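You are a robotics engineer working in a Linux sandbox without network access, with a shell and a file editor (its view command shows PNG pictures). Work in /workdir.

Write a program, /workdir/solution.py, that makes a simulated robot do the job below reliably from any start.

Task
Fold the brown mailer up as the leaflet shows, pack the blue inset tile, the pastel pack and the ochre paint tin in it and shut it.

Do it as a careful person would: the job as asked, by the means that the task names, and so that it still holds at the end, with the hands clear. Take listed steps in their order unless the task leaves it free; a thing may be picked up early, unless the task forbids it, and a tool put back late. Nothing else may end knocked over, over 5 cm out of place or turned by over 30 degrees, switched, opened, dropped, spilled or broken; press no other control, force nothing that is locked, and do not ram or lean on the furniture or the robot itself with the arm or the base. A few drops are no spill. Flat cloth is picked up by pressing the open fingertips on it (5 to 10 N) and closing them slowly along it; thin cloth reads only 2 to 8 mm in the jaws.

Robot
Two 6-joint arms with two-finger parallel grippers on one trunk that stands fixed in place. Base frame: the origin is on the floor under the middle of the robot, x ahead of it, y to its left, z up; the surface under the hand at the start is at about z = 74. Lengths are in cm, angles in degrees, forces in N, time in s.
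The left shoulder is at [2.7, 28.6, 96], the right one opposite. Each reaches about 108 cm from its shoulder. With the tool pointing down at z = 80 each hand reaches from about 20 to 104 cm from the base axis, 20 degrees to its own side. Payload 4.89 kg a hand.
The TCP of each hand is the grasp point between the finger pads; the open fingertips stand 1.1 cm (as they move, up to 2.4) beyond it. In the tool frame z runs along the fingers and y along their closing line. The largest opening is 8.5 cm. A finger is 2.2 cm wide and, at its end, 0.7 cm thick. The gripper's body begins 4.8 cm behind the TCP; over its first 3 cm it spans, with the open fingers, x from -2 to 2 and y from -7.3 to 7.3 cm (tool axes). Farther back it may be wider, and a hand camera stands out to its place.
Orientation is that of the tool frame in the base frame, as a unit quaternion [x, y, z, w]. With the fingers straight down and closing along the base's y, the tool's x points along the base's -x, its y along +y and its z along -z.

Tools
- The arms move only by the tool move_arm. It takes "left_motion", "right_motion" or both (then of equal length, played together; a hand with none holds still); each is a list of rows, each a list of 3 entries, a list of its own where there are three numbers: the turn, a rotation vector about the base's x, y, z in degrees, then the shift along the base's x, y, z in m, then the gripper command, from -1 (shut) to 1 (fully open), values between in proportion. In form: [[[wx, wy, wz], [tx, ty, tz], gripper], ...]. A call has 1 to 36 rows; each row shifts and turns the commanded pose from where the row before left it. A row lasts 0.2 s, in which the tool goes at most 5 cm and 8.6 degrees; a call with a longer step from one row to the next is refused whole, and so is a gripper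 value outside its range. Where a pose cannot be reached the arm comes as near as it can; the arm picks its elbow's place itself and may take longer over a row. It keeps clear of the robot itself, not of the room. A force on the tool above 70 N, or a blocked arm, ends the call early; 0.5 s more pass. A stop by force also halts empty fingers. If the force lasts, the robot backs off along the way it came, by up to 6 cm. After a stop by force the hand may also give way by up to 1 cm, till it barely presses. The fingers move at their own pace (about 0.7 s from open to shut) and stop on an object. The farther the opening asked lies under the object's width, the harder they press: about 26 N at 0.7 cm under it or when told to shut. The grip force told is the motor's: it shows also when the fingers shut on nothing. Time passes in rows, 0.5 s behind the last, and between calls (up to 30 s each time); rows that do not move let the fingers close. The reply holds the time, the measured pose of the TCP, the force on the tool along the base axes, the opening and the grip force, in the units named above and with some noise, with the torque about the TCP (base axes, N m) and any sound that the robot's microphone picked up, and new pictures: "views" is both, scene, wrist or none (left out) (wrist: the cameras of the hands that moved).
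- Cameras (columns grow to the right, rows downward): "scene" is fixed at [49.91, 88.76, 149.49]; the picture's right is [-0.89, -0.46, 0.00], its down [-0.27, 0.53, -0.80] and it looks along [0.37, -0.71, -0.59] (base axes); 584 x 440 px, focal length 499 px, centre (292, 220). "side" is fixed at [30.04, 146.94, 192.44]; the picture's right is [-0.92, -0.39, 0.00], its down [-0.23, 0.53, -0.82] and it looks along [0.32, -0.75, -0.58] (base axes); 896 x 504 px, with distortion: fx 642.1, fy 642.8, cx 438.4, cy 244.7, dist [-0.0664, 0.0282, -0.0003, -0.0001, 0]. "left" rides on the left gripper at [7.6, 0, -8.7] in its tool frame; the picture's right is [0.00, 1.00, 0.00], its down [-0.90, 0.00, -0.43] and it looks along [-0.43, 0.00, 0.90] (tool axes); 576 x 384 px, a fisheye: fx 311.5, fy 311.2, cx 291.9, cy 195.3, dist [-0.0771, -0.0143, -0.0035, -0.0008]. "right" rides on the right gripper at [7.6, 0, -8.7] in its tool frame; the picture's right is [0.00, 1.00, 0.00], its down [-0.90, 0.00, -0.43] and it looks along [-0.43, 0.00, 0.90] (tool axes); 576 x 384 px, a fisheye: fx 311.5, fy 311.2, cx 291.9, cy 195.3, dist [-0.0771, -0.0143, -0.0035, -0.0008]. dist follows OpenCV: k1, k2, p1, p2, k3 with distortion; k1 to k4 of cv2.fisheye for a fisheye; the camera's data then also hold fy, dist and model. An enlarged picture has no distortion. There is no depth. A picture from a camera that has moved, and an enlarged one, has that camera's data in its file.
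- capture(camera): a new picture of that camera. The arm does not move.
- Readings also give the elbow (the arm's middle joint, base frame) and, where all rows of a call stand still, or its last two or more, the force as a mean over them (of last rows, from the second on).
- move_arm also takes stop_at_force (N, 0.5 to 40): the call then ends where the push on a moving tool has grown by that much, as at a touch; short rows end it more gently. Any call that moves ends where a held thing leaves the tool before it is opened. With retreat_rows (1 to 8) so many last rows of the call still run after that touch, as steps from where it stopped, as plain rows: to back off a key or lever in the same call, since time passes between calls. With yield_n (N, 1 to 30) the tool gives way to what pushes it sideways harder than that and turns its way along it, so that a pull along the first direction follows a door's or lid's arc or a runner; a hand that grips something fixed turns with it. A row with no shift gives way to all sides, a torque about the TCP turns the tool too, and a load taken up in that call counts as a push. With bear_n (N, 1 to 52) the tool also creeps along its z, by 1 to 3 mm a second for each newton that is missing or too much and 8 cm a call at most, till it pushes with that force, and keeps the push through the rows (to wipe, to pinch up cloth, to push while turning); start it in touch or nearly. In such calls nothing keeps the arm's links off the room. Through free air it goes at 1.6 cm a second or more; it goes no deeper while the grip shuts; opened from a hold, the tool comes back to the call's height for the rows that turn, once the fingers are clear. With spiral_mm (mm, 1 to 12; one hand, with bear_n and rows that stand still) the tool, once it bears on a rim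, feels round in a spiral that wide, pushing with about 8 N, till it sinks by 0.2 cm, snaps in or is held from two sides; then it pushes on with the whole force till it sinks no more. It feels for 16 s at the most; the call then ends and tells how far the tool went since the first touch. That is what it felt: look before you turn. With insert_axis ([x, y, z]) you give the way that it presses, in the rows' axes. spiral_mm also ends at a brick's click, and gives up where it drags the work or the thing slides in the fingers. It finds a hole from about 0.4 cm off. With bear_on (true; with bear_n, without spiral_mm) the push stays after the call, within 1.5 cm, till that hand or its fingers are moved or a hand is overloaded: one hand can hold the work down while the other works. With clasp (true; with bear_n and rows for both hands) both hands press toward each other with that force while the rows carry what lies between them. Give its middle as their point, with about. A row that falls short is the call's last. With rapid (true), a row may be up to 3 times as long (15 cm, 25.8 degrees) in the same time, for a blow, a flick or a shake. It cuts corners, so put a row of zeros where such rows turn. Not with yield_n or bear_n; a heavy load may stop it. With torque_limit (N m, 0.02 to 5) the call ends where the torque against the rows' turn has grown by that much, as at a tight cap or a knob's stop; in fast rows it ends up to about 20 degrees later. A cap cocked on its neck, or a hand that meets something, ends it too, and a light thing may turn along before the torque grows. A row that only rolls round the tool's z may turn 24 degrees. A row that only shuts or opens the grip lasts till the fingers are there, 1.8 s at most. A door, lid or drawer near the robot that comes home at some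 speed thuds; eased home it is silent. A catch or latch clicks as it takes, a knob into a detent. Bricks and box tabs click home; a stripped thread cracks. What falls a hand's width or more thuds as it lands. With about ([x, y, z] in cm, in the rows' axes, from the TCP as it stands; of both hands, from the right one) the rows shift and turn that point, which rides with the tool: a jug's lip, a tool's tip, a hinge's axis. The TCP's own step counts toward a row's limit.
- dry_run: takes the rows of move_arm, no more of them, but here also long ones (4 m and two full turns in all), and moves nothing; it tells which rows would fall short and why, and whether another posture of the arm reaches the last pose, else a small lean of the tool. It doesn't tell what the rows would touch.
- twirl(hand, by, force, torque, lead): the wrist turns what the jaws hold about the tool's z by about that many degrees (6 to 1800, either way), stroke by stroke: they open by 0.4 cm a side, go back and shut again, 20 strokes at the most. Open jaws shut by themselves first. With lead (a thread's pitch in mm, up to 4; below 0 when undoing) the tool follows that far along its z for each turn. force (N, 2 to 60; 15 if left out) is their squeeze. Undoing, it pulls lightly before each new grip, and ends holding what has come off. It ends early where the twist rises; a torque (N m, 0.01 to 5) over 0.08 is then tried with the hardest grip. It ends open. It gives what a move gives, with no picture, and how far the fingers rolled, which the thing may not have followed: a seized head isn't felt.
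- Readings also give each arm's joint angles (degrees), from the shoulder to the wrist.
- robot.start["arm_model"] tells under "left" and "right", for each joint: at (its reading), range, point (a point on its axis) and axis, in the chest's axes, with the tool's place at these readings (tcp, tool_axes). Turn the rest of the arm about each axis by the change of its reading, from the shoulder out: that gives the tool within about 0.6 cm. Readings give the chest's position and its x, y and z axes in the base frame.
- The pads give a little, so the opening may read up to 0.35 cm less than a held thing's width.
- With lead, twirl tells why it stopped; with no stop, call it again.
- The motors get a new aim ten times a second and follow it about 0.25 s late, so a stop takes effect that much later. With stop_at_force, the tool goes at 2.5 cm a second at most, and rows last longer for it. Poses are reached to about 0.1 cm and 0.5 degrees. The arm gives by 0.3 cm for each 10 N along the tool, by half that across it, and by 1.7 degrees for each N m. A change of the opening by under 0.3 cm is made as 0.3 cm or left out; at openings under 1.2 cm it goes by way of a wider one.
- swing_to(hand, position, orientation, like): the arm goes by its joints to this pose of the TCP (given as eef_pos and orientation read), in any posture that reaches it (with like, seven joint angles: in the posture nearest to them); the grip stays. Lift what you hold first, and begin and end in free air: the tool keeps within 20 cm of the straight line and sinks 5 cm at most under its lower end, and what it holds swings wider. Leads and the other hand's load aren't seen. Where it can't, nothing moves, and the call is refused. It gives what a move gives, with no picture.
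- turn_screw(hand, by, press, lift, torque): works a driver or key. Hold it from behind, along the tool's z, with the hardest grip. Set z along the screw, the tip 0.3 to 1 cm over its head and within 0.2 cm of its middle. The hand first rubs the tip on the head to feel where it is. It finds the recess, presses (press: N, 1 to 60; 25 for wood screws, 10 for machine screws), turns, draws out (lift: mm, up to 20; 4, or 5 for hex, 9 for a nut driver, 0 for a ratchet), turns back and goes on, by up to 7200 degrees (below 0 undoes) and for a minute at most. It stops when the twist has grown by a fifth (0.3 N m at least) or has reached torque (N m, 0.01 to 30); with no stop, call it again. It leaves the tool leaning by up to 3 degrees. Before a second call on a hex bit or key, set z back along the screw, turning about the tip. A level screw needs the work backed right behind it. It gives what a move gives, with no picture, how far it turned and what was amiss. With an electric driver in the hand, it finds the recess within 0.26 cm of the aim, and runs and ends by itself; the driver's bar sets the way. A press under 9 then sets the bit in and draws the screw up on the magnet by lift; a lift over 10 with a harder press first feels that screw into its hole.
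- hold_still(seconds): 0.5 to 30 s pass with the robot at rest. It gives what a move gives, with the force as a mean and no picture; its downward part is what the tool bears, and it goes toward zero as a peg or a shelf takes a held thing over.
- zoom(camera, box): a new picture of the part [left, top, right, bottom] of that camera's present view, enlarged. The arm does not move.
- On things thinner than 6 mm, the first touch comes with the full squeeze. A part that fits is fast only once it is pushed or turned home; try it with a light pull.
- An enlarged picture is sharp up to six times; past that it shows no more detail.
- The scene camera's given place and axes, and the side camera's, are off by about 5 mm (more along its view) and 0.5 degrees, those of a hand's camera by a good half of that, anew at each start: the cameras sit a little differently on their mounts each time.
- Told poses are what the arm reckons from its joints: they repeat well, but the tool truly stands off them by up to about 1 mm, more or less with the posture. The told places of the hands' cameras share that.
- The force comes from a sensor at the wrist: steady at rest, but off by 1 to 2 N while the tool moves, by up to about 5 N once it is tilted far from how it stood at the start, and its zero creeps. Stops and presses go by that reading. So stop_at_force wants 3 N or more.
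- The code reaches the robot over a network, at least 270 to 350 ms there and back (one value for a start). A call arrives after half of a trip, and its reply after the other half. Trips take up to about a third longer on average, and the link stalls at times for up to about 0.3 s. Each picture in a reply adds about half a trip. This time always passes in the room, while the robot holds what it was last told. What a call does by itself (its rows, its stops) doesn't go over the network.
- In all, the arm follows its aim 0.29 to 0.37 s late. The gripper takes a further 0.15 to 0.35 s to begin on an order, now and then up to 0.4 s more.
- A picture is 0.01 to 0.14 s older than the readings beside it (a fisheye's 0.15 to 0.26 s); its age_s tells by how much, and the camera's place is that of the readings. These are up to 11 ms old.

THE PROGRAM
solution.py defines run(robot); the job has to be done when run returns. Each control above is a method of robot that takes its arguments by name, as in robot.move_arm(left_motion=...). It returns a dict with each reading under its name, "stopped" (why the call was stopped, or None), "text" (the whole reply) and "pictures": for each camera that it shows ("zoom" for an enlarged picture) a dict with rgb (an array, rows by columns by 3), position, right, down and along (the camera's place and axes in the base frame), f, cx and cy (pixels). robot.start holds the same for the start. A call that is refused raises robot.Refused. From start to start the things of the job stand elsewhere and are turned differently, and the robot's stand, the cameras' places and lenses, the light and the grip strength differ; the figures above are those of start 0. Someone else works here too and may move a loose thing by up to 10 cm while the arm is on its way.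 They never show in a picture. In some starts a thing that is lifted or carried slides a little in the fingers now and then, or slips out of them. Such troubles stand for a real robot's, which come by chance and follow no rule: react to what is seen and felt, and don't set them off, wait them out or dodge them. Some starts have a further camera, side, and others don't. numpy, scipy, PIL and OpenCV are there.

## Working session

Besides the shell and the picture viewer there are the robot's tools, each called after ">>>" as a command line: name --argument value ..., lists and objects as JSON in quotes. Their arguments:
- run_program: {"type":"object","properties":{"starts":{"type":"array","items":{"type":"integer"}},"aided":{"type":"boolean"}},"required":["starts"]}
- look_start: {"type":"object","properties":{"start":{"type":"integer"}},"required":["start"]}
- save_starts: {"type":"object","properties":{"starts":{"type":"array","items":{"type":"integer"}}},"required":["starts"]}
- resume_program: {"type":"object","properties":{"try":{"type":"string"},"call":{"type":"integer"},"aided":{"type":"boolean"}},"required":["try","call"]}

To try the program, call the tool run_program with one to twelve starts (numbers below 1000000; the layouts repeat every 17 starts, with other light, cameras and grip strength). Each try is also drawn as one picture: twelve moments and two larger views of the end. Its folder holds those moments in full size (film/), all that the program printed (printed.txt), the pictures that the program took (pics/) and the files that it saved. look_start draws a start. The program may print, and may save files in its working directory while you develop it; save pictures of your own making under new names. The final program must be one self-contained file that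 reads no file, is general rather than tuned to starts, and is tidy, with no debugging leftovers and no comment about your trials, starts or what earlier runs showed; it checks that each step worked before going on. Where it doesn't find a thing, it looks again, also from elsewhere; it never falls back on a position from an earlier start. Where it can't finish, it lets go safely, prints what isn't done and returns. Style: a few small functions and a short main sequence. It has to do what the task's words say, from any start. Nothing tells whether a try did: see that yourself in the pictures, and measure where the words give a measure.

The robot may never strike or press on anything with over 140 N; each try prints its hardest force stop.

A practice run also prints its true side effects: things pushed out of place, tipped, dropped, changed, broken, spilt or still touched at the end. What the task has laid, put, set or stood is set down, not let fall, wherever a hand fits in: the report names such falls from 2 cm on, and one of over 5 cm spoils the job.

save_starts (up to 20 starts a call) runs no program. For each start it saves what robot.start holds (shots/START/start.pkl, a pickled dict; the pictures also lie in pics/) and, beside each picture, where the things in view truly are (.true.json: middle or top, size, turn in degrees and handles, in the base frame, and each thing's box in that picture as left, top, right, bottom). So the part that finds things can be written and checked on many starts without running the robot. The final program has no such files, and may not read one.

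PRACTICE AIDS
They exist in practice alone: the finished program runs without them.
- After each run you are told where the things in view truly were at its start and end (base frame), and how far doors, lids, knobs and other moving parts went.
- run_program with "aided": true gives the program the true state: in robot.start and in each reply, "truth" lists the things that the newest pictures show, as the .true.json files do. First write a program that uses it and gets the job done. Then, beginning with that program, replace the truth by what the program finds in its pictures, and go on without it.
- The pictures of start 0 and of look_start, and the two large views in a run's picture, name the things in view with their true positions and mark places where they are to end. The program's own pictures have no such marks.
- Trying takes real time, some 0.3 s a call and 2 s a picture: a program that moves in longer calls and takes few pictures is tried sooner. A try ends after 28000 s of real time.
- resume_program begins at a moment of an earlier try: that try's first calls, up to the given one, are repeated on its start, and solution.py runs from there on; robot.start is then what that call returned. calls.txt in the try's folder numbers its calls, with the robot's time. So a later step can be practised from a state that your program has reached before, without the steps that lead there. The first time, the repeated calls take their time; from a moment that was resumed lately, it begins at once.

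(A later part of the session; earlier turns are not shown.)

>>> run_program --starts '[93701,93702,93703,93704,93705,93706,93707,93708,93709,93710,93711,93712]'

```text
start 93701: the program ran to its end; ended at 789 s after 308 calls; force stops 0; side effects: none; picture: runs/076_start93701/film.png
truly, at the start (base frame, cm): brown mailer middle [72.1, -1.6, 74.1], turned -109.0 degrees; blue inset tile middle [83.0, 36.2, 74.8], turned -112.0 degrees; brown mailer inside top [72.5, -1.7, 74.3], turned -109.0 degrees; pastel pack middle [72.7, -36.7, 74.8], turned -14.0 degrees; ochre paint tin middle [95.0, -31.3, 74.8], turned -79.0 degrees; brown mailer right inner wall middle [65.3, -20.9, 74.1], turned to 0.0 degrees (shut 90.0, open 0.0); brown mailer right wall top middle [66.4, -17.6, 74.1], turned to 0.0 degrees (shut 90.0, open 0.0); brown mailer left front ear middle [67.5, 13.6, 74.1], turned to -0.0 degrees (shut 90.0, open 0.0); brown mailer right outer wall middle [67.6, -14.4, 74.1], turned to 0.0 degrees (shut 90.0, open 0.0); brown mailer right back ear middle [76.7, -16.9, 74.1], turned to 0.0 degrees (shut 90.0, open 0.0); brown mailer front wall middle [63.1, 1.5, 74.1], turned to 0.0 degrees (shut 90.0, open 0.0); brown mailer right front ear middle [58.9, -10.6, 74.1], turned to -0.0 degrees (shut 90.0, open 0.0); brown mailer right lid wing middle [86.2, -18.8, 74.1], turned to 0.0 degrees (shut 90.0, open 0.0); brown mailer left outer wall middle [76.6, 11.1, 74.1], turned to 0.0 degrees (shut 90.0, open 0.0); brown mailer left wall top middle [77.7, 14.4, 74.1], turned to 0.0 degrees (shut 90.0, open 0.0); brown mailer left inner wall middle [78.9, 17.6, 74.1], turned to 0.0 degrees (shut 90.0, open 0.0)
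truly, at the end (base frame, cm): brown mailer middle [67.7, -4.6, 74.1], turned -91.0 degrees; blue inset tile middle [65.1, -1.6, 75.1], turned -91.0 degrees; brown mailer inside top [68.1, -4.6, 74.3], turned -91.0 degrees; ochre paint tin middle [71.0, -1.6, 75.1], turned -91.0 degrees; brown mailer right wall top middle [67.6, -14.6, 80.5], turned to 89.6 degrees (shut 90.0, open 0.0); brown mailer left wall top middle [67.9, 5.4, 80.5], turned to 87.4 degrees (shut 90.0, open 0.0); brown mailer right outer wall middle [67.6, -14.9, 77.3], turned to 89.6 degrees (shut 90.0, open 0.0); brown mailer right front ear middle [64.0, -14.5, 77.2], turned to 89.6 degrees (shut 90.0, open 0.0); brown mailer left outer wall middle [67.9, 5.8, 77.3], turned to 89.6 degrees (shut 90.0, open 0.0); brown mailer left front ear middle [64.3, 5.5, 77.2], turned to 89.6 degrees (shut 90.0, open 0.0); brown mailer right inner wall middle [67.6, -14.2, 77.4], turned to 89.8 degrees (shut 90.0, open 0.0); brown mailer right lid wing middle [67.6, -13.7, 77.9], turned to 92.3 degrees (shut 90.0, open 0.0); brown mailer left inner wall middle [67.9, 5.1, 77.4], turned to 91.9 degrees (shut 90.0, open 0.0); brown mailer left lid wing middle [67.9, 4.4, 77.9], turned to 94.3 degrees (shut 90.0, open 0.0); brown mailer right back ear middle [71.1, -14.6, 77.1], turned to 89.6 degrees (shut 90.0, open 0.0); brown mailer left back ear middle [71.4, 5.4, 77.1], turned to 89.6 degrees (shut 90.0, open 0.0)
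truly, parts that move: brown mailer right inner wall turns from 90 (shut) to 0 (open) degrees: 0 at the start, 0 to 109.6 on the way, 89.8 at the end; brown mailer right wall top turns from 90 (shut) to 0 (open) degrees: 0 at the start, -0.2 to 99.5 on the way, 89.6 at the end; brown mailer left front ear turns from 90 (shut) to 0 (open) degrees: -0 at the start, -9.3 to 166.3 on the way, 89.6 at the end; brown mailer right outer wall turns from 90 (shut) to 0 (open) degrees: 0 at the start, 0 to 90.4 on the way, 89.6 at the end; brown mailer right back ear turns from 90 (shut) to 0 (open) degrees: 0 at the start, -48.7 to 149.3 on the way, 89.6 at the end; brown mailer front wall turns from 90 (shut) to 0 (open) degrees: 0 at the start, 0 to 139.3 on the way, 89.4 at the end; brown mailer right front ear turns from 90 (shut) to 0 (open) degrees: -0 at the start, -9.3 to 156.5 on the way, 89.6 at the end; brown mailer right lid wing turns from 90 (shut) to 0 (open) degrees: 0 at the start, -29.1 to 155.4 on the way, 92.3 at the end

start 93702: the program ran to its end; ended at 836 s after 338 calls; force stops 0; side effects: none; picture: runs/076_start93702/film.png
truly, at the start (base frame, cm): brown mailer middle [74.0, 4.0, 74.1], turned -71.0 degrees; blue inset tile middle [77.4, 29.0, 74.8], turned -66.0 degrees; brown mailer inside top [74.4, 4.1, 74.3], turned -71.0 degrees; pastel pack middle [70.3, -33.3, 74.8], turned 11.0 degrees; ochre paint tin middle [73.9, -24.4, 74.8], turned -124.0 degrees; brown mailer left front ear middle [60.9, 13.0, 74.1], turned to -0.0 degrees (shut 90.0, open 0.0); brown mailer left wall top middle [68.5, 20.0, 74.1], turned to 0.0 degrees (shut 90.0, open 0.0); brown mailer left inner wall middle [67.3, 23.3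, 74.1], turned to 0.0 degrees (shut 90.0, open 0.0); brown mailer left outer wall middle [69.6, 16.7, 74.1], turned to 0.0 degrees (shut 90.0, open 0.0); brown mailer front wall middle [65.0, 0.9, 74.1], turned to 0.0 degrees (shut 90.0, open 0.0); brown mailer right front ear middle [69.4, -11.3, 74.1], turned to -0.0 degrees (shut 90.0, open 0.0); brown mailer left back ear middle [78.7, 19.2, 74.1], turned to 0.0 degrees (shut 90.0, open 0.0); brown mailer right inner wall middle [80.7, -15.3, 74.1], turned to 0.0 degrees (shut 90.0, open 0.0); brown mailer right wall top middle [79.6, -12.1, 74.1], turned to 0.0 degrees (shut 90.0, open 0.0); brown mailer right outer wall middle [78.5, -8.8, 74.1], turned to 0.0 degrees (shut 90.0, open 0.0); brown mailer back wall middle [83.1, 7.1, 74.1], turned to -0.0 degrees (shut 90.0, open 0.0)
truly, at the end (base frame, cm): brown mailer middle [67.3, -4.4, 74.1], turned -89.0 degrees; blue inset tile middle [64.6, -1.6, 75.1], turned -89.0 degrees; brown mailer inside top [67.7, -4.4, 74.3], turned -89.0 degrees; pastel pack middle [67.8, -7.9, 75.1], turned 1.0 degrees; ochre paint tin middle [70.4, -1.4, 75.1], turned -135.0 degrees; brown mailer right wall top middle [67.4, -14.4, 80.5], turned to 88.3 degrees (shut 90.0, open 0.0); brown mailer left wall top middle [67.2, 5.6, 80.5], turned to 87.6 degrees (shut 90.0, open 0.0); brown mailer right outer wall middle [67.4, -14.8, 77.3], turned to 89.6 degrees (shut 90.0, open 0.0); brown mailer right front ear middle [63.9, -14.5, 77.2], turned to 89.6 degrees (shut 90.0, open 0.0); brown mailer left outer wall middle [67.2, 5.9, 77.3], turned to 89.6 degrees (shut 90.0, open 0.0); brown mailer left front ear middle [63.7, 5.6, 77.2], turned to 89.6 degrees (shut 90.0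, open 0.0); brown mailer right inner wall middle [67.4, -14.1, 77.4], turned to 91.1 degrees (shut 90.0, open 0.0); brown mailer right lid wing middle [67.4, -13.5, 77.9], turned to 93.1 degrees (shut 90.0, open 0.0); brown mailer left inner wall middle [67.2, 5.2, 77.4], turned to 91.7 degrees (shut 90.0, open 0.0); brown mailer left lid wing middle [67.2, 4.6, 77.9], turned to 94.0 degrees (shut 90.0, open 0.0); brown mailer right back ear middle [70.9, -14.4, 77.1], turned to 89.6 degrees (shut 90.0, open 0.0)
truly, parts that move: brown mailer left front ear turns from 90 (shut) to 0 (open) degrees: -0 at the start, -5.2 to 159.4 on the way, 89.6 at the end; brown mailer left wall top turns from 90 (shut) to 0 (open) degrees: 0 at the start, -0.2 to 99.5 on the way, 87.6 at the end; brown mailer left inner wall turns from 90 (shut) to 0 (open) degrees: 0 at the start, 0 to 108.9 on the way, 91.7 at the end; brown mailer left outer wall turns from 90 (shut) to 0 (open) degrees: 0 at the start, 0 to 90.4 on the way, 89.6 at the end; brown mailer front wall turns from 90 (shut) to 0 (open) degrees: 0 at the start, 0 to 137.3 on the way, 89.5 at the end; brown mailer right front ear turns from 90 (shut) to 0 (open) degrees: -0 at the start, -5.2 to 158.7 on the way, 89.6 at the end; brown mailer left back ear turns from 90 (shut) to 0 (open) degrees: 0 at the start, -27.2 to 148.4 on the way, 89.6 at the end; brown mailer right inner wall turns from 90 (shut) to 0 (open) degrees: 0 at the start, 0 to 109.5 on the way, 91.1 at the end

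start 93703: the program ran to its end; ended at 818 s after 325 calls; force stops 0; side effects: none; picture: runs/076_start93703/film.png
truly, at the start (base frame, cm): brown mailer middle [74.4, -7.4, 74.1], turned -67.0 degrees; blue inset tile middle [75.7, 29.7, 74.8], turned -78.0 degrees; brown mailer inside top [74.8, -7.2, 74.3], turned -67.0 degrees; pastel pack middle [68.9, -33.5, 74.8], turned 30.0 degrees; ochre paint tin middle [95.7, -24.7, 74.8], turned -65.0 degrees; brown mailer left inner wall middle [66.5, 11.5, 74.1], turned to 0.0 degrees (shut 90.0, open 0.0); brown mailer left front ear middle [60.7, 0.9, 74.1], turned to -0.0 degrees (shut 90.0, open 0.0); brown mailer left wall top middle [67.8, 8.3, 74.1], turned to 0.0 degrees (shut 90.0, open 0.0); brown mailer right front ear middle [70.7, -22.9, 74.1], turned to -0.0 degrees (shut 90.0, open 0.0); brown mailer left outer wall middle [69.2, 5.1, 74.1], turned to 0.0 degrees (shut 90.0, open 0.0); brown mailer front wall middle [65.6, -11.0, 74.1], turned to 0.0 degrees (shut 90.0, open 0.0); brown mailer right outer wall middle [79.6, -19.8, 74.1], turned to 0.0 degrees (shut 90.0, open 0.0); brown mailer right wall top middle [81.0, -23.0, 74.1], turned to 0.0 degrees (shut 90.0, open 0.0); brown mailer left back ear middle [78.1, 8.1, 74.1], turned to 0.0 degrees (shut 90.0, open 0.0); brown mailer right inner wall middle [82.3, -26.2, 74.1], turned to 0.0 degrees (shut 90.0, open 0.0); brown mailer left lid wing middle [87.5, 10.7, 74.1], turned to 0.0 degrees (shut 90.0, open 0.0)
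truly, at the end (base frame, cm): brown mailer middle [67.8, -4.3, 74.1], turned -89.0 degrees; blue inset tile middle [65.1, -1.2, 75.1], turned -89.0 degrees; brown mailer inside top [68.2, -4.3, 74.3], turned -89.0 degrees; pastel pack middle [68.2, -7.6, 75.1], turned 1.0 degrees; ochre paint tin middle [70.6, -1.4, 75.1], turned -75.0 degrees; brown mailer right wall top middle [67.9, -14.3, 80.4], turned to 91.3 degrees (shut 90.0, open 0.0); brown mailer left wall top middle [67.6, 5.7, 80.5], turned to 87.1 degrees (shut 90.0, open 0.0); brown mailer right outer wall middle [67.9, -14.7, 77.3], turned to 89.6 degrees (shut 90.0, open 0.0); brown mailer right front ear middle [64.3, -14.4, 77.2], turned to 89.6 degrees (shut 90.0, open 0.0); brown mailer left outer wall middle [67.6, 6.0, 77.3], turned to 89.6 degrees (shut 90.0, open 0.0); brown mailer left front ear middle [64.0, 5.6, 77.2], turned to 89.6 degrees (shut 90.0, open 0.0); brown mailer right inner wall middle [67.9, -14.0, 77.3], turned to 88.0 degrees (shut 90.0, open 0.0); brown mailer right lid wing middle [67.9, -13.4, 77.9], turned to 93.1 degrees (shut 90.0, open 0.0); brown mailer left inner wall middle [67.6, 5.3, 77.4], turned to 92.2 degrees (shut 90.0, open 0.0); brown mailer left lid wing middle [67.6, 4.8, 77.9], turned to 93.2 degrees (shut 90.0, open 0.0); brown mailer right back ear middle [71.4, -14.3, 77.1], turned to 89.6 degrees (shut 90.0, open 0.0)
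truly, parts that move: brown mailer left inner wall turns from 90 (shut) to 0 (open) degrees: 0 at the start, 0 to 109.5 on the way, 92.2 at the end; brown mailer left front ear turns from 90 (shut) to 0 (open) degrees: -0 at the start, -8.3 to 158.2 on the way, 89.6 at the end; brown mailer left wall top turns from 90 (shut) to 0 (open) degrees: 0 at the start, -0.2 to 99.4 on the way, 87.1 at the end; brown mailer right front ear turns from 90 (shut) to 0 (open) degrees: -0 at the start, -8.3 to 159 on the way, 89.6 at the end; brown mailer left outer wall turns from 90 (shut) to 0 (open) degrees: 0 at the start, 0 to 90.4 on the way, 89.6 at the end; brown mailer front wall turns from 90 (shut) to 0 (open) degrees: 0 at the start, 0 to 138.9 on the way, 89.4 at the end; brown mailer right outer wall turns from 90 (shut) to 0 (open) degrees: 0 at the start, 0 to 90.4 on the way, 89.6 at the end; brown mailer right wall top turns from 90 (shut) to 0 (open) degrees: 0 at the start, -0.2 to 99.3 on the way, 91.3 at the end

start 93704: the program ran to its end; ended at 795 s after 310 calls; force stops 0; side effects: none; picture: runs/076_start93704/film.png
truly, at the start (base frame, cm): brown mailer middle [70.6, 3.4, 74.1], turned -101.0 degrees; blue inset tile middle [83.0, 28.3, 74.8], turned -108.0 degrees; brown mailer inside top [71.0, 3.3, 74.3], turned -101.0 degrees; pastel pack middle [67.7, -28.0, 74.8], turned 19.0 degrees; ochre paint tin middle [76.9, -32.4, 74.8], turned -62.0 degrees; brown mailer right inner wall middle [66.8, -16.7, 74.1], turned to 0.0 degrees (shut 90.0, open 0.0); brown mailer right wall top middle [67.5, -13.3, 74.1], turned to 0.0 degrees (shut 90.0, open 0.0); brown mailer left front ear middle [63.7, 17.8, 74.1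], turned to -0.0 degrees (shut 90.0, open 0.0); brown mailer right front ear middle [59.0, -7.5, 74.1], turned to -0.0 degrees (shut 90.0, open 0.0); brown mailer left inner wall middle [74.4, 23.4, 74.1], turned to 0.0 degrees (shut 90.0, open 0.0); brown mailer left wall top middle [73.8, 20.1, 74.1], turned to 0.0 degrees (shut 90.0, open 0.0); brown mailer right outer wall middle [68.1, -9.9, 74.1], turned to 0.0 degrees (shut 90.0, open 0.0); brown mailer left outer wall middle [73.1, 16.6, 74.1], turned to 0.0 degrees (shut 90.0, open 0.0); brown mailer front wall middle [61.3, 5.1, 74.1], turned to 0.0 degrees (shut 90.0, open 0.0); brown mailer right back ear middle [77.5, -11.0, 74.1], turned to 0.0 degrees (shut 90.0, open 0.0); brown mailer left back ear middle [82.3, 14.3, 74.1], turned to 0.0 degrees (shut 90.0, open 0.0)
truly, at the end (base frame, cm): brown mailer middle [67.9, -4.7, 74.1], turned -89.0 degrees; blue inset tile middle [65.0, -1.7, 75.1], turned -88.0 degrees; brown mailer inside top [68.3, -4.7, 74.3], turned -89.0 degrees; pastel pack middle [68.3, -8.1, 75.1], turned 2.0 degrees; ochre paint tin middle [70.6, -1.6, 75.1], turned -75.0 degrees; brown mailer right wall top middle [68.1, -14.7, 80.4], turned to 90.7 degrees (shut 90.0, open 0.0); brown mailer left wall top middle [67.6, 5.3, 80.5], turned to 89.9 degrees (shut 90.0, open 0.0); brown mailer right outer wall middle [68.1, -15.1, 77.3], turned to 89.6 degrees (shut 90.0, open 0.0); brown mailer right front ear middle [64.6, -14.8, 77.2], turned to 89.6 degrees (shut 90.0, open 0.0); brown mailer left outer wall middle [67.6, 5.6, 77.3], turned to 89.6 degrees (shut 90.0, open 0.0); brown mailer right inner wall middle [68.1, -14.3, 77.3], turned to 88.7 degrees (shut 90.0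, open 0.0); brown mailer left front ear middle [64.1, 5.2, 77.2], turned to 89.7 degrees (shut 90.0, open 0.0); brown mailer right lid wing middle [68.1, -13.8, 77.9], turned to 93.6 degrees (shut 90.0, open 0.0); brown mailer left inner wall middle [67.6, 4.9, 77.3], turned to 89.5 degrees (shut 90.0, open 0.0); brown mailer right back ear middle [71.6, -14.6, 77.1], turned to 89.6 degrees (shut 90.0, open 0.0); brown mailer left lid wing middle [67.7, 4.3, 77.9], turned to 93.8 degrees (shut 90.0, open 0.0)
truly, parts that move: brown mailer right inner wall turns from 90 (shut) to 0 (open) degrees: 0 at the start, 0 to 98.9 on the way, 88.7 at the end; brown mailer right wall top turns from 90 (shut) to 0 (open) degrees: 0 at the start, -0.1 to 99.2 on the way, 90.7 at the end; brown mailer left front ear turns from 90 (shut) to 0 (open) degrees: -0 at the start, -8.6 to 165.1 on the way, 89.7 at the end; brown mailer right front ear turns from 90 (shut) to 0 (open) degrees: -0 at the start, -8.6 to 155.8 on the way, 89.6 at the end; brown mailer left inner wall turns from 90 (shut) to 0 (open) degrees: 0 at the start, 0 to 109.6 on the way, 89.5 at the end; brown mailer left wall top turns from 90 (shut) to 0 (open) degrees: 0 at the start, -0.2 to 99 on the way, 89.9 at the end; brown mailer right outer wall turns from 90 (shut) to 0 (open) degrees: 0 at the start, 0 to 90.4 on the way, 89.6 at the end; brown mailer left outer wall turns from 90 (shut) to 0 (open) degrees: 0 at the start, 0 to 90.4 on the way, 89.6 at the end

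start 93705: the program ran to its end; ended at 774 s after 298 calls; force stops 0; side effects: none; picture: runs/076_start93705/film.png
truly, at the start (base frame, cm): brown mailer middle [71.3, -2.1, 74.1], turned -100.0 degrees; blue inset tile middle [80.7, 33.3, 74.8], turned -80.0 degrees; brown mailer inside top [71.7, -2.1, 74.3], turned -100.0 degrees; pastel pack middle [71.0, -30.7, 74.8], turned -12.0 degrees; ochre paint tin middle [91.3, -25.0, 74.8], turned -102.0 degrees; brown mailer right inner wall middle [67.8, -22.2, 74.1], turned to 0.0 degrees (shut 90.0, open 0.0); brown mailer right wall top middle [68.4, -18.8, 74.1], turned to 0.0 degrees (shut 90.0, open 0.0); brown mailer right outer wall middle [69.0, -15.4, 74.1], turned to 0.0 degrees (shut 90.0, open 0.0); brown mailer right front ear middle [59.8, -13.2, 74.1], turned to -0.0 degrees (shut 90.0, open 0.0); brown mailer left inner wall middle [74.7, 18.1, 74.1], turned to 0.0 degrees (shut 90.0, open 0.0); brown mailer right back ear middle [78.4, -16.3, 74.1], turned to 0.0 degrees (shut 90.0, open 0.0); brown mailer left wall top middle [74.1, 14.7, 74.1], turned to 0.0 degrees (shut 90.0, open 0.0); brown mailer left front ear middle [64.1, 12.2, 74.1], turned to -0.0 degrees (shut 90.0, open 0.0); brown mailer left outer wall middle [73.5, 11.2, 74.1], turned to 0.0 degrees (shut 90.0, open 0.0); brown mailer left back ear middle [82.7, 9.0, 74.1], turned to 0.0 degrees (shut 90.0, open 0.0); brown mailer right lid wing middle [88.1, -16.7, 74.1], turned to 0.0 degrees (shut 90.0, open 0.0)
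truly, at the end (base frame, cm): brown mailer middle [67.7, -4.7, 74.1], turned -91.0 degrees; blue inset tile middle [65.2, -1.8, 75.1], turned -91.0 degrees; brown mailer inside top [68.1, -4.7, 74.3], turned -91.0 degrees; pastel pack middle [67.9, -8.2, 75.1], turned 0.0 degrees; ochre paint tin middle [70.8, -1.7, 75.1], turned -109.0 degrees; brown mailer right wall top middle [67.6, -14.7, 80.5], turned to 89.5 degrees (shut 90.0, open 0.0); brown mailer left wall top middle [67.8, 5.3, 80.5], turned to 86.6 degrees (shut 90.0, open 0.0); brown mailer right outer wall middle [67.6, -15.0, 77.3], turned to 89.6 degrees (shut 90.0, open 0.0); brown mailer right front ear middle [64.0, -14.7, 77.2], turned to 89.6 degrees (shut 90.0, open 0.0); brown mailer left outer wall middle [67.8, 5.7, 77.3], turned to 89.6 degrees (shut 90.0, open 0.0); brown mailer right inner wall middle [67.6, -14.3, 77.4], turned to 89.9 degrees (shut 90.0, open 0.0); brown mailer left front ear middle [64.3, 5.3, 77.2], turned to 89.8 degrees (shut 90.0, open 0.0); brown mailer right lid wing middle [67.6, -13.7, 77.9], turned to 94.3 degrees (shut 90.0, open 0.0); brown mailer left inner wall middle [67.8, 4.9, 77.4], turned to 92.7 degrees (shut 90.0, open 0.0); brown mailer right back ear middle [71.1, -14.7, 77.1], turned to 89.6 degrees (shut 90.0, open 0.0); brown mailer left lid wing middle [67.8, 4.4, 77.9], turned to 93.7 degrees (shut 90.0, open 0.0)
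truly, parts that move: brown mailer right inner wall turns from 90 (shut) to 0 (open) degrees: 0 at the start, 0 to 110.3 on the way, 89.9 at the end; brown mailer right wall top turns from 90 (shut) to 0 (open) degrees: 0 at the start, -0.1 to 99.5 on the way, 89.5 at the end; brown mailer right outer wall turns from 90 (shut) to 0 (open) degrees: 0 at the start, 0 to 90.4 on the way, 89.6 at the end; brown mailer right front ear turns from 90 (shut) to 0 (open) degrees: -0 at the start, -9.4 to 157.4 on the way, 89.6 at the end; brown mailer left inner wall turns from 90 (shut) to 0 (open) degrees: 0 at the start, 0 to 109.2 on the way, 92.7 at the end; brown mailer right back ear turns from 90 (shut) to 0 (open) degrees: 0 at the start, -48.5 to 150.7 on the way, 89.6 at the end; brown mailer left wall top turns from 90 (shut) to 0 (open) degrees: 0 at the start, -0.2 to 99.1 on the way, 86.6 at the end; brown mailer left front ear turns from 90 (shut) to 0 (open) degrees: -0 at the start, -9.4 to 164.6 on the way, 89.8 at the end

start 93706: the program ran to its end; ended at 810 s after 317 calls; force stops 0; side effects: none; picture: runs/076_start93706/film.png
truly, at the start (base frame, cm): brown mailer middle [72.3, -1.5, 74.1], turned -114.0 degrees; blue inset tile middle [65.0, 21.6, 74.8], turned -93.0 degrees; brown mailer inside top [72.6, -1.6, 74.3], turned -114.0 degrees; pastel pack middle [73.8, -38.6, 74.8], turned -32.0 degrees; ochre paint tin middle [83.9, -31.4, 74.8], turned -53.0 degrees; brown mailer right inner wall middle [64.0, -20.1, 74.1], turned to 0.0 degrees (shut 90.0, open 0.0); brown mailer left front ear middle [68.9, 14.1, 74.1], turned to -0.0 degrees (shut 90.0, open 0.0); brown mailer front wall middle [63.6,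 2.4, 74.1], turned to 0.0 degrees (shut 90.0, open 0.0); brown mailer right wall top middle [65.4, -17.0, 74.1], turned to 0.0 degrees (shut 90.0, open 0.0); brown mailer right outer wall middle [66.8, -13.8, 74.1], turned to 0.0 degrees (shut 90.0, open 0.0); brown mailer right front ear middle [58.5, -9.4, 74.1], turned to -0.0 degrees (shut 90.0, open 0.0); brown mailer left outer wall middle [77.8, 10.9, 74.1], turned to 0.0 degrees (shut 90.0, open 0.0); brown mailer left wall top middle [79.2, 14.0, 74.1], turned to 0.0 degrees (shut 90.0, open 0.0); brown mailer right back ear middle [75.7, -17.1, 74.1], turned to 0.0 degrees (shut 90.0, open 0.0); brown mailer left inner wall middle [80.6, 17.2, 74.1], turned to 0.0 degrees (shut 90.0, open 0.0)
truly, at the end (base frame, cm): brown mailer middle [68.4, -4.4, 74.1], turned -91.0 degrees; blue inset tile middle [65.8, -1.2, 75.1], turned -91.0 degrees; brown mailer inside top [68.8, -4.4, 74.3], turned -91.0 degrees; pastel pack middle [68.7, -7.8, 75.1], turned -1.0 degrees; ochre paint tin middle [71.1, -1.6, 75.1], turned -66.0 degrees; brown mailer right wall top middle [68.1, -14.4, 80.5], turned to 86.5 degrees (shut 90.0, open 0.0); brown mailer left wall top middle [68.6, 5.6, 80.5], turned to 85.2 degrees (shut 90.0, open 0.0); brown mailer right outer wall middle [68.1, -14.8, 77.3], turned to 89.6 degrees (shut 90.0, open 0.0); brown mailer right front ear middle [64.6, -14.4, 77.2], turned to 89.6 degrees (shut 90.0, open 0.0); brown mailer left outer wall middle [68.6, 5.9, 77.3], turned to 89.6 degrees (shut 90.0, open 0.0); brown mailer left front ear middle [65.0, 5.6, 77.2], turned to 89.9 degrees (shut 90.0, open 0.0); brown mailer right inner wall middle [68.2, -14.1, 77.4], turned to 92.9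 degrees (shut 90.0, open 0.0); brown mailer right lid wing middle [68.2, -13.4, 77.9], turned to 94.2 degrees (shut 90.0, open 0.0); brown mailer left inner wall middle [68.5, 5.2, 77.4], turned to 94.1 degrees (shut 90.0, open 0.0); brown mailer left lid wing middle [68.5, 4.6, 77.9], turned to 93.2 degrees (shut 90.0, open 0.0); brown mailer right back ear middle [71.6, -14.5, 77.1], turned to 89.6 degrees (shut 90.0, open 0.0)
truly, parts that move: brown mailer right inner wall turns from 90 (shut) to 0 (open) degrees: 0 at the start, 0 to 110 on the way, 92.9 at the end; brown mailer left front ear turns from 90 (shut) to 0 (open) degrees: -0 at the start, -10.1 to 165.1 on the way, 89.9 at the end; brown mailer front wall turns from 90 (shut) to 0 (open) degrees: 0 at the start, 0 to 139.7 on the way, 89.3 at the end; brown mailer right wall top turns from 90 (shut) to 0 (open) degrees: 0 at the start, -0.2 to 99.4 on the way, 86.5 at the end; brown mailer right outer wall turns from 90 (shut) to 0 (open) degrees: 0 at the start, 0 to 90.4 on the way, 89.6 at the end; brown mailer right front ear turns from 90 (shut) to 0 (open) degrees: -0 at the start, -10.1 to 157.1 on the way, 89.6 at the end; brown mailer left outer wall turns from 90 (shut) to 0 (open) degrees: 0 at the start, 0 to 90.5 on the way, 89.6 at the end; brown mailer left wall top turns from 90 (shut) to 0 (open) degrees: 0 at the start, -0.2 to 98.7 on the way, 85.2 at the end

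start 93707: the program ran to its end; ended at 788 s after 305 calls; force stops 0; side effects: none; picture: runs/076_start93707/film.png
truly, at the start (base frame, cm): brown mailer middle [73.8, -5.6, 74.1], turned -78.0 degrees; blue inset tile middle [75.7, 36.7, 74.8], turned -108.0 degrees; brown mailer inside top [74.2, -5.5, 74.3], turned -78.0 degrees; pastel pack middle [67.6, -34.1, 74.8], turned -1.0 degrees; ochre paint tin middle [88.7, -35.0, 74.8], turned -98.0 degrees; brown mailer right front ear middle [67.4, -20.2, 74.1], turned to -0.0 degrees (shut 90.0, open 0.0); brown mailer right inner wall middle [78.2, -25.6, 74.1], turned to 0.0 degrees (shut 90.0, open 0.0); brown mailer left inner wall middle [69.4, 14.3, 74.1], turned to 0.0 degrees (shut 90.0, open 0.0); brown mailer right wall top middle [77.5, -22.2, 74.1], turned to 0.0 degrees (shut 90.0, open 0.0); brown mailer left wall top middle [70.1, 11.0, 74.1], turned to 0.0 degrees (shut 90.0, open 0.0); brown mailer right outer wall middle [76.7, -18.8, 74.1], turned to 0.0 degrees (shut 90.0, open 0.0); brown mailer left outer wall middle [70.9, 7.6, 74.1], turned to 0.0 degrees (shut 90.0, open 0.0); brown mailer left front ear middle [61.8, 4.9, 74.1], turned to -0.0 degrees (shut 90.0, open 0.0); brown mailer left back ear middle [80.2, 9.0, 74.1], turned to 0.0 degrees (shut 90.0, open 0.0); brown mailer front wall middle [64.5, -7.7, 74.1], turned to 0.0 degrees (shut 90.0, open 0.0); brown mailer right back ear middle [85.8, -16.2, 74.1], turned to 0.0 degrees (shut 90.0, open 0.0)
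truly, at the end (base frame, cm): brown mailer middle [67.1, -4.5, 74.1], turned -89.0 degrees; blue inset tile middle [64.4, -1.6, 75.1], turned -89.0 degrees; brown mailer inside top [67.5, -4.5, 74.3], turned -89.0 degrees; pastel pack middle [67.7, -7.9, 75.1], turned 1.0 degrees; ochre paint tin middle [70.2, -1.6, 75.1], turned -106.0 degrees; brown mailer right wall top middle [67.3, -14.5, 80.5], turned to 90.3 degrees (shut 90.0, open 0.0); brown mailer left wall top middle [66.9, 5.5, 80.5], turned to 89.8 degrees (shut 90.0, open 0.0); brown mailer right outer wall middle [67.3, -14.9, 77.3], turned to 89.6 degrees (shut 90.0, open 0.0); brown mailer right front ear middle [63.7, -14.6, 77.2], turned to 89.6 degrees (shut 90.0, open 0.0); brown mailer left outer wall middle [66.9, 5.8, 77.3], turned to 89.6 degrees (shut 90.0, open 0.0); brown mailer left front ear middle [63.4, 5.4, 77.2], turned to 89.6 degrees (shut 90.0, open 0.0); brown mailer right inner wall middle [67.3, -14.2, 77.3], turned to 89.0 degrees (shut 90.0, open 0.0); brown mailer right lid wing middle [67.2, -13.6, 77.9], turned to 93.3 degrees (shut 90.0, open 0.0); brown mailer left inner wall middle [67.0, 5.1, 77.4], turned to 89.5 degrees (shut 90.0, open 0.0); brown mailer left lid wing middle [67.0, 4.5, 77.9], turned to 93.1 degrees (shut 90.0, open 0.0); brown mailer right back ear middle [70.7, -14.5, 77.1], turned to 89.6 degrees (shut 90.0, open 0.0)
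truly, parts that move: brown mailer right front ear turns from 90 (shut) to 0 (open) degrees: -0 at the start, -3.2 to 159.8 on the way, 89.6 at the end; brown mailer right inner wall turns from 90 (shut) to 0 (open) degrees: 0 at the start, 0 to 108.7 on the way, 89 at the end; brown mailer left inner wall turns from 90 (shut) to 0 (open) degrees: 0 at the start, 0 to 109.6 on the way, 89.5 at the end; brown mailer right wall top turns from 90 (shut) to 0 (open) degrees: 0 at the start, -0.2 to 99.4 on the way, 90.3 at the end; brown mailer left wall top turns from 90 (shut) to 0 (open) degrees: 0 at the start, -0.2 to 99.5 on the way, 89.8 at the end; brown mailer right outer wall turns from 90 (shut) to 0 (open) degrees: 0 at the start, 0 to 90.4 on the way, 89.6 at the end; brown mailer left outer wall turns from 90 (shut) to 0 (open) degrees: 0 at the start, 0 to 90.4 on the way, 89.6 at the end; brown mailer left front ear turns from 90 (shut) to 0 (open) degrees: -0 at the start, -3.2 to 157.6 on the way, 89.6 at the end

start 93708: the program ran to its end; ended at 788 s after 306 calls; force stops 0; side effects: none; picture: runs/076_start93708/film.png
truly, at the start (base frame, cm): brown mailer middle [72.4, -5.1, 74.1], turned -118.0 degrees; blue inset tile middle [69.0, 34.3, 74.8], turned -54.0 degrees; brown mailer inside top [72.8, -5.3, 74.3], turned -118.0 degrees; pastel pack middle [74.9, -29.6, 74.8], turned 2.0 degrees; ochre paint tin middle [78.8, -36.8, 74.8], turned -93.0 degrees; brown mailer left front ear middle [70.2, 10.7, 74.1], turned to -0.0 degrees (shut 90.0, open 0.0); brown mailer right inner wall middle [62.8, -23.1, 74.1], turned to 0.0 degrees (shut 90.0, open 0.0); brown mailer right wall top middle [64.4, -20.1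, 74.1], turned to 0.0 degrees (shut 90.0, open 0.0); brown mailer right back ear middle [74.6, -20.9, 74.1], turned to 0.0 degrees (shut 90.0, open 0.0); brown mailer front wall middle [64.0, -0.6, 74.1], turned to 0.0 degrees (shut 90.0, open 0.0); brown mailer right outer wall middle [66.0, -17.0, 74.1], turned to 0.0 degrees (shut 90.0, open 0.0); brown mailer right lid wing middle [83.8, -24.3, 74.1], turned to 0.0 degrees (shut 90.0, open 0.0); brown mailer left outer wall middle [78.8, 6.8, 74.1], turned to 0.0 degrees (shut 90.0, open 0.0); brown mailer left wall top middle [80.5, 9.9, 74.1], turned to 0.0 degrees (shut 90.0, open 0.0); brown mailer right front ear middle [58.0, -12.0, 74.1], turned to -0.0 degrees (shut 90.0, open 0.0); brown mailer left inner wall middle [82.1, 12.9, 74.1], turned to 0.0 degrees (shut 90.0, open 0.0)
truly, at the end (base frame, cm): brown mailer middle [67.9, -4.8, 74.1], turned -90.0 degrees; blue inset tile middle [65.2, -1.7, 75.1], turned -1.0 degrees; brown mailer inside top [68.3, -4.8, 74.3], turned -90.0 degrees; pastel pack middle [68.3, -8.1, 75.1], turned 0.0 degrees; brown mailer right wall top middle [67.8, -14.8, 80.4], turned to 91.4 degrees (shut 90.0, open 0.0); brown mailer left wall top middle [67.9, 5.2, 80.5], turned to 88.4 degrees (shut 90.0, open 0.0); brown mailer right outer wall middle [67.8, -15.2, 77.3], turned to 89.6 degrees (shut 90.0, open 0.0); brown mailer left outer wall middle [67.9, 5.5, 77.3], turned to 89.6 degrees (shut 90.0, open 0.0); brown mailer left front ear middle [64.3, 5.2, 77.2], turned to 89.6 degrees (shut 90.0, open 0.0); brown mailer right front ear middle [64.3, -14.8, 77.2], turned to 89.6 degrees (shut 90.0, open 0.0); brown mailer right inner wall middle [67.8, -14.5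, 77.3], turned to 88.0 degrees (shut 90.0, open 0.0); brown mailer left inner wall middle [67.9, 4.8, 77.4], turned to 90.9 degrees (shut 90.0, open 0.0); brown mailer right lid wing middle [67.8, -13.9, 77.9], turned to 92.8 degrees (shut 90.0, open 0.0); brown mailer left lid wing middle [67.9, 4.2, 77.9], turned to 94.2 degrees (shut 90.0, open 0.0); brown mailer right back ear middle [71.3, -14.9, 77.1], turned to 89.6 degrees (shut 90.0, open 0.0); brown mailer left back ear middle [71.4, 5.2, 77.1], turned to 89.6 degrees (shut 90.0, open 0.0)
truly, parts that move: brown mailer left front ear turns from 90 (shut) to 0 (open) degrees: -0 at the start, -5.3 to 161.8 on the way, 89.6 at the end; brown mailer right inner wall turns from 90 (shut) to 0 (open) degrees: 0 at the start, 0 to 109.8 on the way, 88 at the end; brown mailer right wall top turns from 90 (shut) to 0 (open) degrees: 0 at the start, -0.2 to 99.4 on the way, 91.4 at the end; brown mailer right back ear turns from 90 (shut) to 0 (open) degrees: 0 at the start, -51.8 to 149.4 on the way, 89.6 at the end; brown mailer front wall turns from 90 (shut) to 0 (open) degrees: 0 at the start, 0 to 137.4 on the way, 89.3 at the end; brown mailer right outer wall turns from 90 (shut) to 0 (open) degrees: 0 at the start, 0 to 90.4 on the way, 89.6 at the end; brown mailer right lid wing turns from 90 (shut) to 0 (open) degrees: 0 at the start, -29.9 to 156.9 on the way, 92.8 at the end; brown mailer left outer wall turns from 90 (shut) to 0 (open) degrees: 0 at the start, 0 to 90.4 on the way, 89.6 at the end

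start 93709: the program ran to its end; ended at 769 s after 309 calls; force stops 0; side effects: none; picture: runs/076_start93709/film.png
truly, at the start (base frame, cm): brown mailer middle [74.0, -2.3, 74.1], turned -93.0 degrees; blue inset tile middle [86.7, 24.6, 74.8], turned -54.0 degrees; brown mailer inside top [74.4, -2.3, 74.3], turned -93.0 degrees; pastel pack middle [68.5, -33.8, 74.8], turned -32.0 degrees; ochre paint tin middle [86.0, -23.9, 74.8], turned -82.0 degrees; brown mailer right inner wall middle [72.9, -22.7, 74.1], turned to 0.0 degrees (shut 90.0, open 0.0); brown mailer left front ear middle [65.3, 11.1, 74.1], turned to -0.0 degrees (shut 90.0, open 0.0); brown mailer right wall top middle [73.1, -19.3, 74.1], turned to 0.0 degrees (shut 90.0, open 0.0); brown mailer right outer wall middle [73.3, -15.8, 74.1], turned to 0.0 degrees (shut 90.0, open 0.0); brown mailer front wall middle [64.5, -1.8, 74.1], turned to 0.0 degrees (shut 90.0, open 0.0); brown mailer right front ear middle [63.9, -14.6, 74.1], turned to -0.0 degrees (shut 90.0, open 0.0); brown mailer right back ear middle [82.7, -15.6, 74.1], turned to 0.0 degrees (shut 90.0, open 0.0); brown mailer left wall top middle [74.9, 14.7, 74.1], turned to 0.0 degrees (shut 90.0, open 0.0); brown mailer left outer wall middle [74.7, 11.2, 74.1], turned to 0.0 degrees (shut 90.0, open 0.0); brown mailer left inner wall middle [75.1, 18.1, 74.1], turned to 0.0 degrees (shut 90.0, open 0.0); brown mailer right lid wing middle [92.4, -14.9, 74.1], turned to 0.0 degrees (shut 90.0, open 0.0)
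truly, at the end (base frame, cm): brown mailer middle [67.5, -4.7, 74.1], turned -90.0 degrees; blue inset tile middle [64.7, -1.7, 75.1], turned 1.0 degrees; brown mailer inside top [67.9, -4.7, 74.3], turned -90.0 degrees; pastel pack middle [67.7, -8.0, 75.1], turned 0.0 degrees; ochre paint tin middle [70.4, -1.4, 75.1], turned -91.0 degrees; brown mailer right wall top middle [67.5, -14.7, 80.4], turned to 91.6 degrees (shut 90.0, open 0.0); brown mailer left wall top middle [67.6, 5.3, 80.4], turned to 90.5 degrees (shut 90.0, open 0.0); brown mailer right outer wall middle [67.5, -15.0, 77.3], turned to 89.6 degrees (shut 90.0, open 0.0); brown mailer right front ear middle [64.0, -14.7, 77.2], turned to 89.6 degrees (shut 90.0, open 0.0); brown mailer left outer wall middle [67.6, 5.7, 77.3], turned to 89.6 degrees (shut 90.0, open 0.0); brown mailer right inner wall middle [67.5, -14.3, 77.3], turned to 87.8 degrees (shut 90.0, open 0.0); brown mailer left front ear middle [64.0, 5.3, 77.2], turned to 89.8 degrees (shut 90.0, open 0.0); brown mailer right lid wing middle [67.5, -13.7, 77.9], turned to 93.3 degrees (shut 90.0, open 0.0); brown mailer left inner wall middle [67.6, 5.0, 77.3], turned to 88.9 degrees (shut 90.0, open 0.0); brown mailer right back ear middle [71.0, -14.7, 77.1], turned to 89.6 degrees (shut 90.0, open 0.0); brown mailer left lid wing middle [67.6, 4.4, 77.9], turned to 93.5 degrees (shut 90.0, open 0.0)
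truly, parts that move: brown mailer right inner wall turns from 90 (shut) to 0 (open) degrees: 0 at the start, 0 to 109.8 on the way, 87.8 at the end; brown mailer left front ear turns from 90 (shut) to 0 (open) degrees: -0 at the start, -6.3 to 162.6 on the way, 89.8 at the end; brown mailer right wall top turns from 90 (shut) to 0 (open) degrees: 0 at the start, -0.2 to 99.4 on the way, 91.6 at the end; brown mailer right outer wall turns from 90 (shut) to 0 (open) degrees: 0 at the start, 0 to 90.4 on the way, 89.6 at the end; brown mailer front wall turns from 90 (shut) to 0 (open) degrees: 0 at the start, 0 to 137.9 on the way, 89.4 at the end; brown mailer right front ear turns from 90 (shut) to 0 (open) degrees: -0 at the start, -6.3 to 159.7 on the way, 89.6 at the end; brown mailer right back ear turns from 90 (shut) to 0 (open) degrees: 0 at the start, -54.7 to 147.8 on the way, 89.6 at the end; brown mailer left wall top turns from 90 (shut) to 0 (open) degrees: 0 at the start, -0.2 to 99.2 on the way, 90.5 at the end

start 93710: the program ran to its end; ended at 774 s after 305 calls; force stops 0; side effects: none; picture: runs/076_start93710/film.png
truly, at the start (base frame, cm): brown mailer middle [73.9, -6.4, 74.1], turned -73.0 degrees; blue inset tile middle [79.6, 33.5, 74.8], turned -57.0 degrees; brown mailer inside top [74.2, -6.3, 74.3], turned -73.0 degrees; pastel pack middle [73.5, -34.8, 74.8], turned -33.0 degrees; ochre paint tin middle [95.6, -20.9, 74.8], turned -108.0 degrees; brown mailer right front ear middle [68.5, -21.4, 74.1], turned to -0.0 degrees (shut 90.0, open 0.0); brown mailer right inner wall middle [79.7, -26.0, 74.1], turned to 0.0 degrees (shut 90.0, open 0.0); brown mailer right wall top middle [78.7,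 -22.7, 74.1], turned to 0.0 degrees (shut 90.0, open 0.0); brown mailer left inner wall middle [68.1, 13.1, 74.1], turned to 0.0 degrees (shut 90.0, open 0.0); brown mailer left front ear middle [61.2, 3.2, 74.1], turned to -0.0 degrees (shut 90.0, open 0.0); brown mailer right outer wall middle [77.7, -19.4, 74.1], turned to 0.0 degrees (shut 90.0, open 0.0); brown mailer left wall top middle [69.0, 9.8, 74.1], turned to 0.0 degrees (shut 90.0, open 0.0); brown mailer left outer wall middle [70.0, 6.5, 74.1], turned to 0.0 degrees (shut 90.0, open 0.0); brown mailer front wall middle [64.7, -9.2, 74.1], turned to 0.0 degrees (shut 90.0, open 0.0); brown mailer right back ear middle [86.6, -16.1, 74.1], turned to 0.0 degrees (shut 90.0, open 0.0); brown mailer left back ear middle [79.2, 8.6, 74.1], turned to 0.0 degrees (shut 90.0, open 0.0)
truly, at the end (base frame, cm): brown mailer middle [67.7, -4.3, 74.1], turned -89.0 degrees; blue inset tile middle [65.1, -1.1, 75.1], turned -88.0 degrees; brown mailer inside top [68.1, -4.3, 74.3], turned -89.0 degrees; pastel pack middle [68.1, -7.6, 75.1], turned 1.0 degrees; ochre paint tin middle [70.6, -1.2, 75.1], turned -115.0 degrees; brown mailer right wall top middle [67.9, -14.3, 80.4], turned to 91.5 degrees (shut 90.0, open 0.0); brown mailer left wall top middle [67.5, 5.8, 80.5], turned to 88.3 degrees (shut 90.0, open 0.0); brown mailer right outer wall middle [67.9, -14.6, 77.3], turned to 89.6 degrees (shut 90.0, open 0.0); brown mailer right front ear middle [64.4, -14.3, 77.2], turned to 89.6 degrees (shut 90.0, open 0.0); brown mailer left outer wall middle [67.5, 6.1, 77.3], turned to 89.6 degrees (shut 90.0, open 0.0); brown mailer left front ear middle [63.9, 5.7, 77.2], turned to 89.6 degrees (shut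 90.0, open 0.0); brown mailer right inner wall middle [67.9, -13.9, 77.3], turned to 87.9 degrees (shut 90.0, open 0.0); brown mailer right lid wing middle [67.9, -13.4, 77.9], turned to 92.0 degrees (shut 90.0, open 0.0); brown mailer left inner wall middle [67.5, 5.4, 77.4], turned to 91.0 degrees (shut 90.0, open 0.0); brown mailer left lid wing middle [67.5, 4.8, 77.9], turned to 92.9 degrees (shut 90.0, open 0.0); brown mailer right back ear middle [71.4, -14.2, 77.1], turned to 89.6 degrees (shut 90.0, open 0.0)
truly, parts that move: brown mailer right front ear turns from 90 (shut) to 0 (open) degrees: -0 at the start, -3.1 to 160.6 on the way, 89.6 at the end; brown mailer right inner wall turns from 90 (shut) to 0 (open) degrees: 0 at the start, 0 to 109.9 on the way, 87.9 at the end; brown mailer right wall top turns from 90 (shut) to 0 (open) degrees: 0 at the start, -0.2 to 99.3 on the way, 91.5 at the end; brown mailer left inner wall turns from 90 (shut) to 0 (open) degrees: 0 at the start, 0 to 109.4 on the way, 91 at the end; brown mailer left front ear turns from 90 (shut) to 0 (open) degrees: -0 at the start, -3.1 to 157.4 on the way, 89.6 at the end; brown mailer right outer wall turns from 90 (shut) to 0 (open) degrees: 0 at the start, 0 to 90.4 on the way, 89.6 at the end; brown mailer left wall top turns from 90 (shut) to 0 (open) degrees: 0 at the start, -0.2 to 99.5 on the way, 88.3 at the end; brown mailer left outer wall turns from 90 (shut) to 0 (open) degrees: 0 at the start, 0 to 90.4 on the way, 89.6 at the end

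start 93711: the program ran to its end; ended at 786 s after 321 calls; force stops 0; side effects: none; picture: runs/076_start93711/film.png
truly, at the start (base frame, cm): brown mailer middle [73.2, -5.9, 74.1], turned -109.0 degrees; blue inset tile middle [75.3, 31.8, 74.8], turned -60.0 degrees; brown mailer inside top [73.5, -6.0, 74.3], turned -109.0 degrees; pastel pack middle [74.8, -36.9, 74.8], turned -2.0 degrees; ochre paint tin middle [94.2, -31.0, 74.8], turned -105.0 degrees; brown mailer left front ear middle [68.5, 9.3, 74.1], turned to -0.0 degrees (shut 90.0, open 0.0); brown mailer front wall middle [64.2, -2.8, 74.1], turned to 0.0 degrees (shut 90.0, open 0.0); brown mailer right inner wall middle [66.4, -25.2, 74.1], turned to 0.0 degrees (shut 90.0, open 0.0); brown mailer right wall top middle [67.6, -21.9, 74.1], turned to 0.0 degrees (shut 90.0, open 0.0); brown mailer right front ear middle [60.0, -14.9, 74.1], turned to -0.0 degrees (shut 90.0, open 0.0); brown mailer right outer wall middle [68.7, -18.6, 74.1], turned to 0.0 degrees (shut 90.0, open 0.0); brown mailer left outer wall middle [77.6, 6.8, 74.1], turned to 0.0 degrees (shut 90.0, open 0.0); brown mailer left wall top middle [78.8, 10.1, 74.1], turned to 0.0 degrees (shut 90.0, open 0.0); brown mailer left inner wall middle [79.9, 13.4, 74.1], turned to 0.0 degrees (shut 90.0, open 0.0); brown mailer right back ear middle [77.8, -21.1, 74.1], turned to 0.0 degrees (shut 90.0, open 0.0); brown mailer left back ear middle [86.3, 3.1, 74.1], turned to 0.0 degrees (shut 90.0, open 0.0)
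truly, at the end (base frame, cm): brown mailer middle [67.4, -4.4, 74.1], turned -91.0 degrees; blue inset tile middle [64.6, -1.3, 75.1], turned -91.0 degrees; brown mailer inside top [67.8, -4.4, 74.3], turned -91.0 degrees; pastel pack middle [67.8, -7.7, 75.1], turned -1.0 degrees; ochre paint tin middle [70.5, -1.4, 75.1], turned -119.0 degrees; brown mailer right wall top middle [67.2, -14.4, 80.4], turned to 92.0 degrees (shut 90.0, open 0.0); brown mailer left wall top middle [67.6, 5.6, 80.5], turned to 88.3 degrees (shut 90.0, open 0.0); brown mailer right outer wall middle [67.2, -14.7, 77.3], turned to 89.6 degrees (shut 90.0, open 0.0); brown mailer right front ear middle [63.7, -14.3, 77.2], turned to 89.6 degrees (shut 90.0, open 0.0); brown mailer left outer wall middle [67.6, 6.0, 77.3], turned to 89.6 degrees (shut 90.0, open 0.0); brown mailer left front ear middle [64.1, 5.7, 77.2], turned to 89.6 degrees (shut 90.0, open 0.0); brown mailer right inner wall middle [67.3, -14.0, 77.3], turned to 87.3 degrees (shut 90.0, open 0.0); brown mailer right lid wing middle [67.3, -13.4, 77.9], turned to 93.5 degrees (shut 90.0, open 0.0); brown mailer left inner wall middle [67.6, 5.3, 77.4], turned to 91.1 degrees (shut 90.0, open 0.0); brown mailer left lid wing middle [67.7, 4.7, 77.9], turned to 94.0 degrees (shut 90.0, open 0.0); brown mailer right back ear middle [70.7, -14.5, 77.1], turned to 89.6 degrees (shut 90.0, open 0.0)
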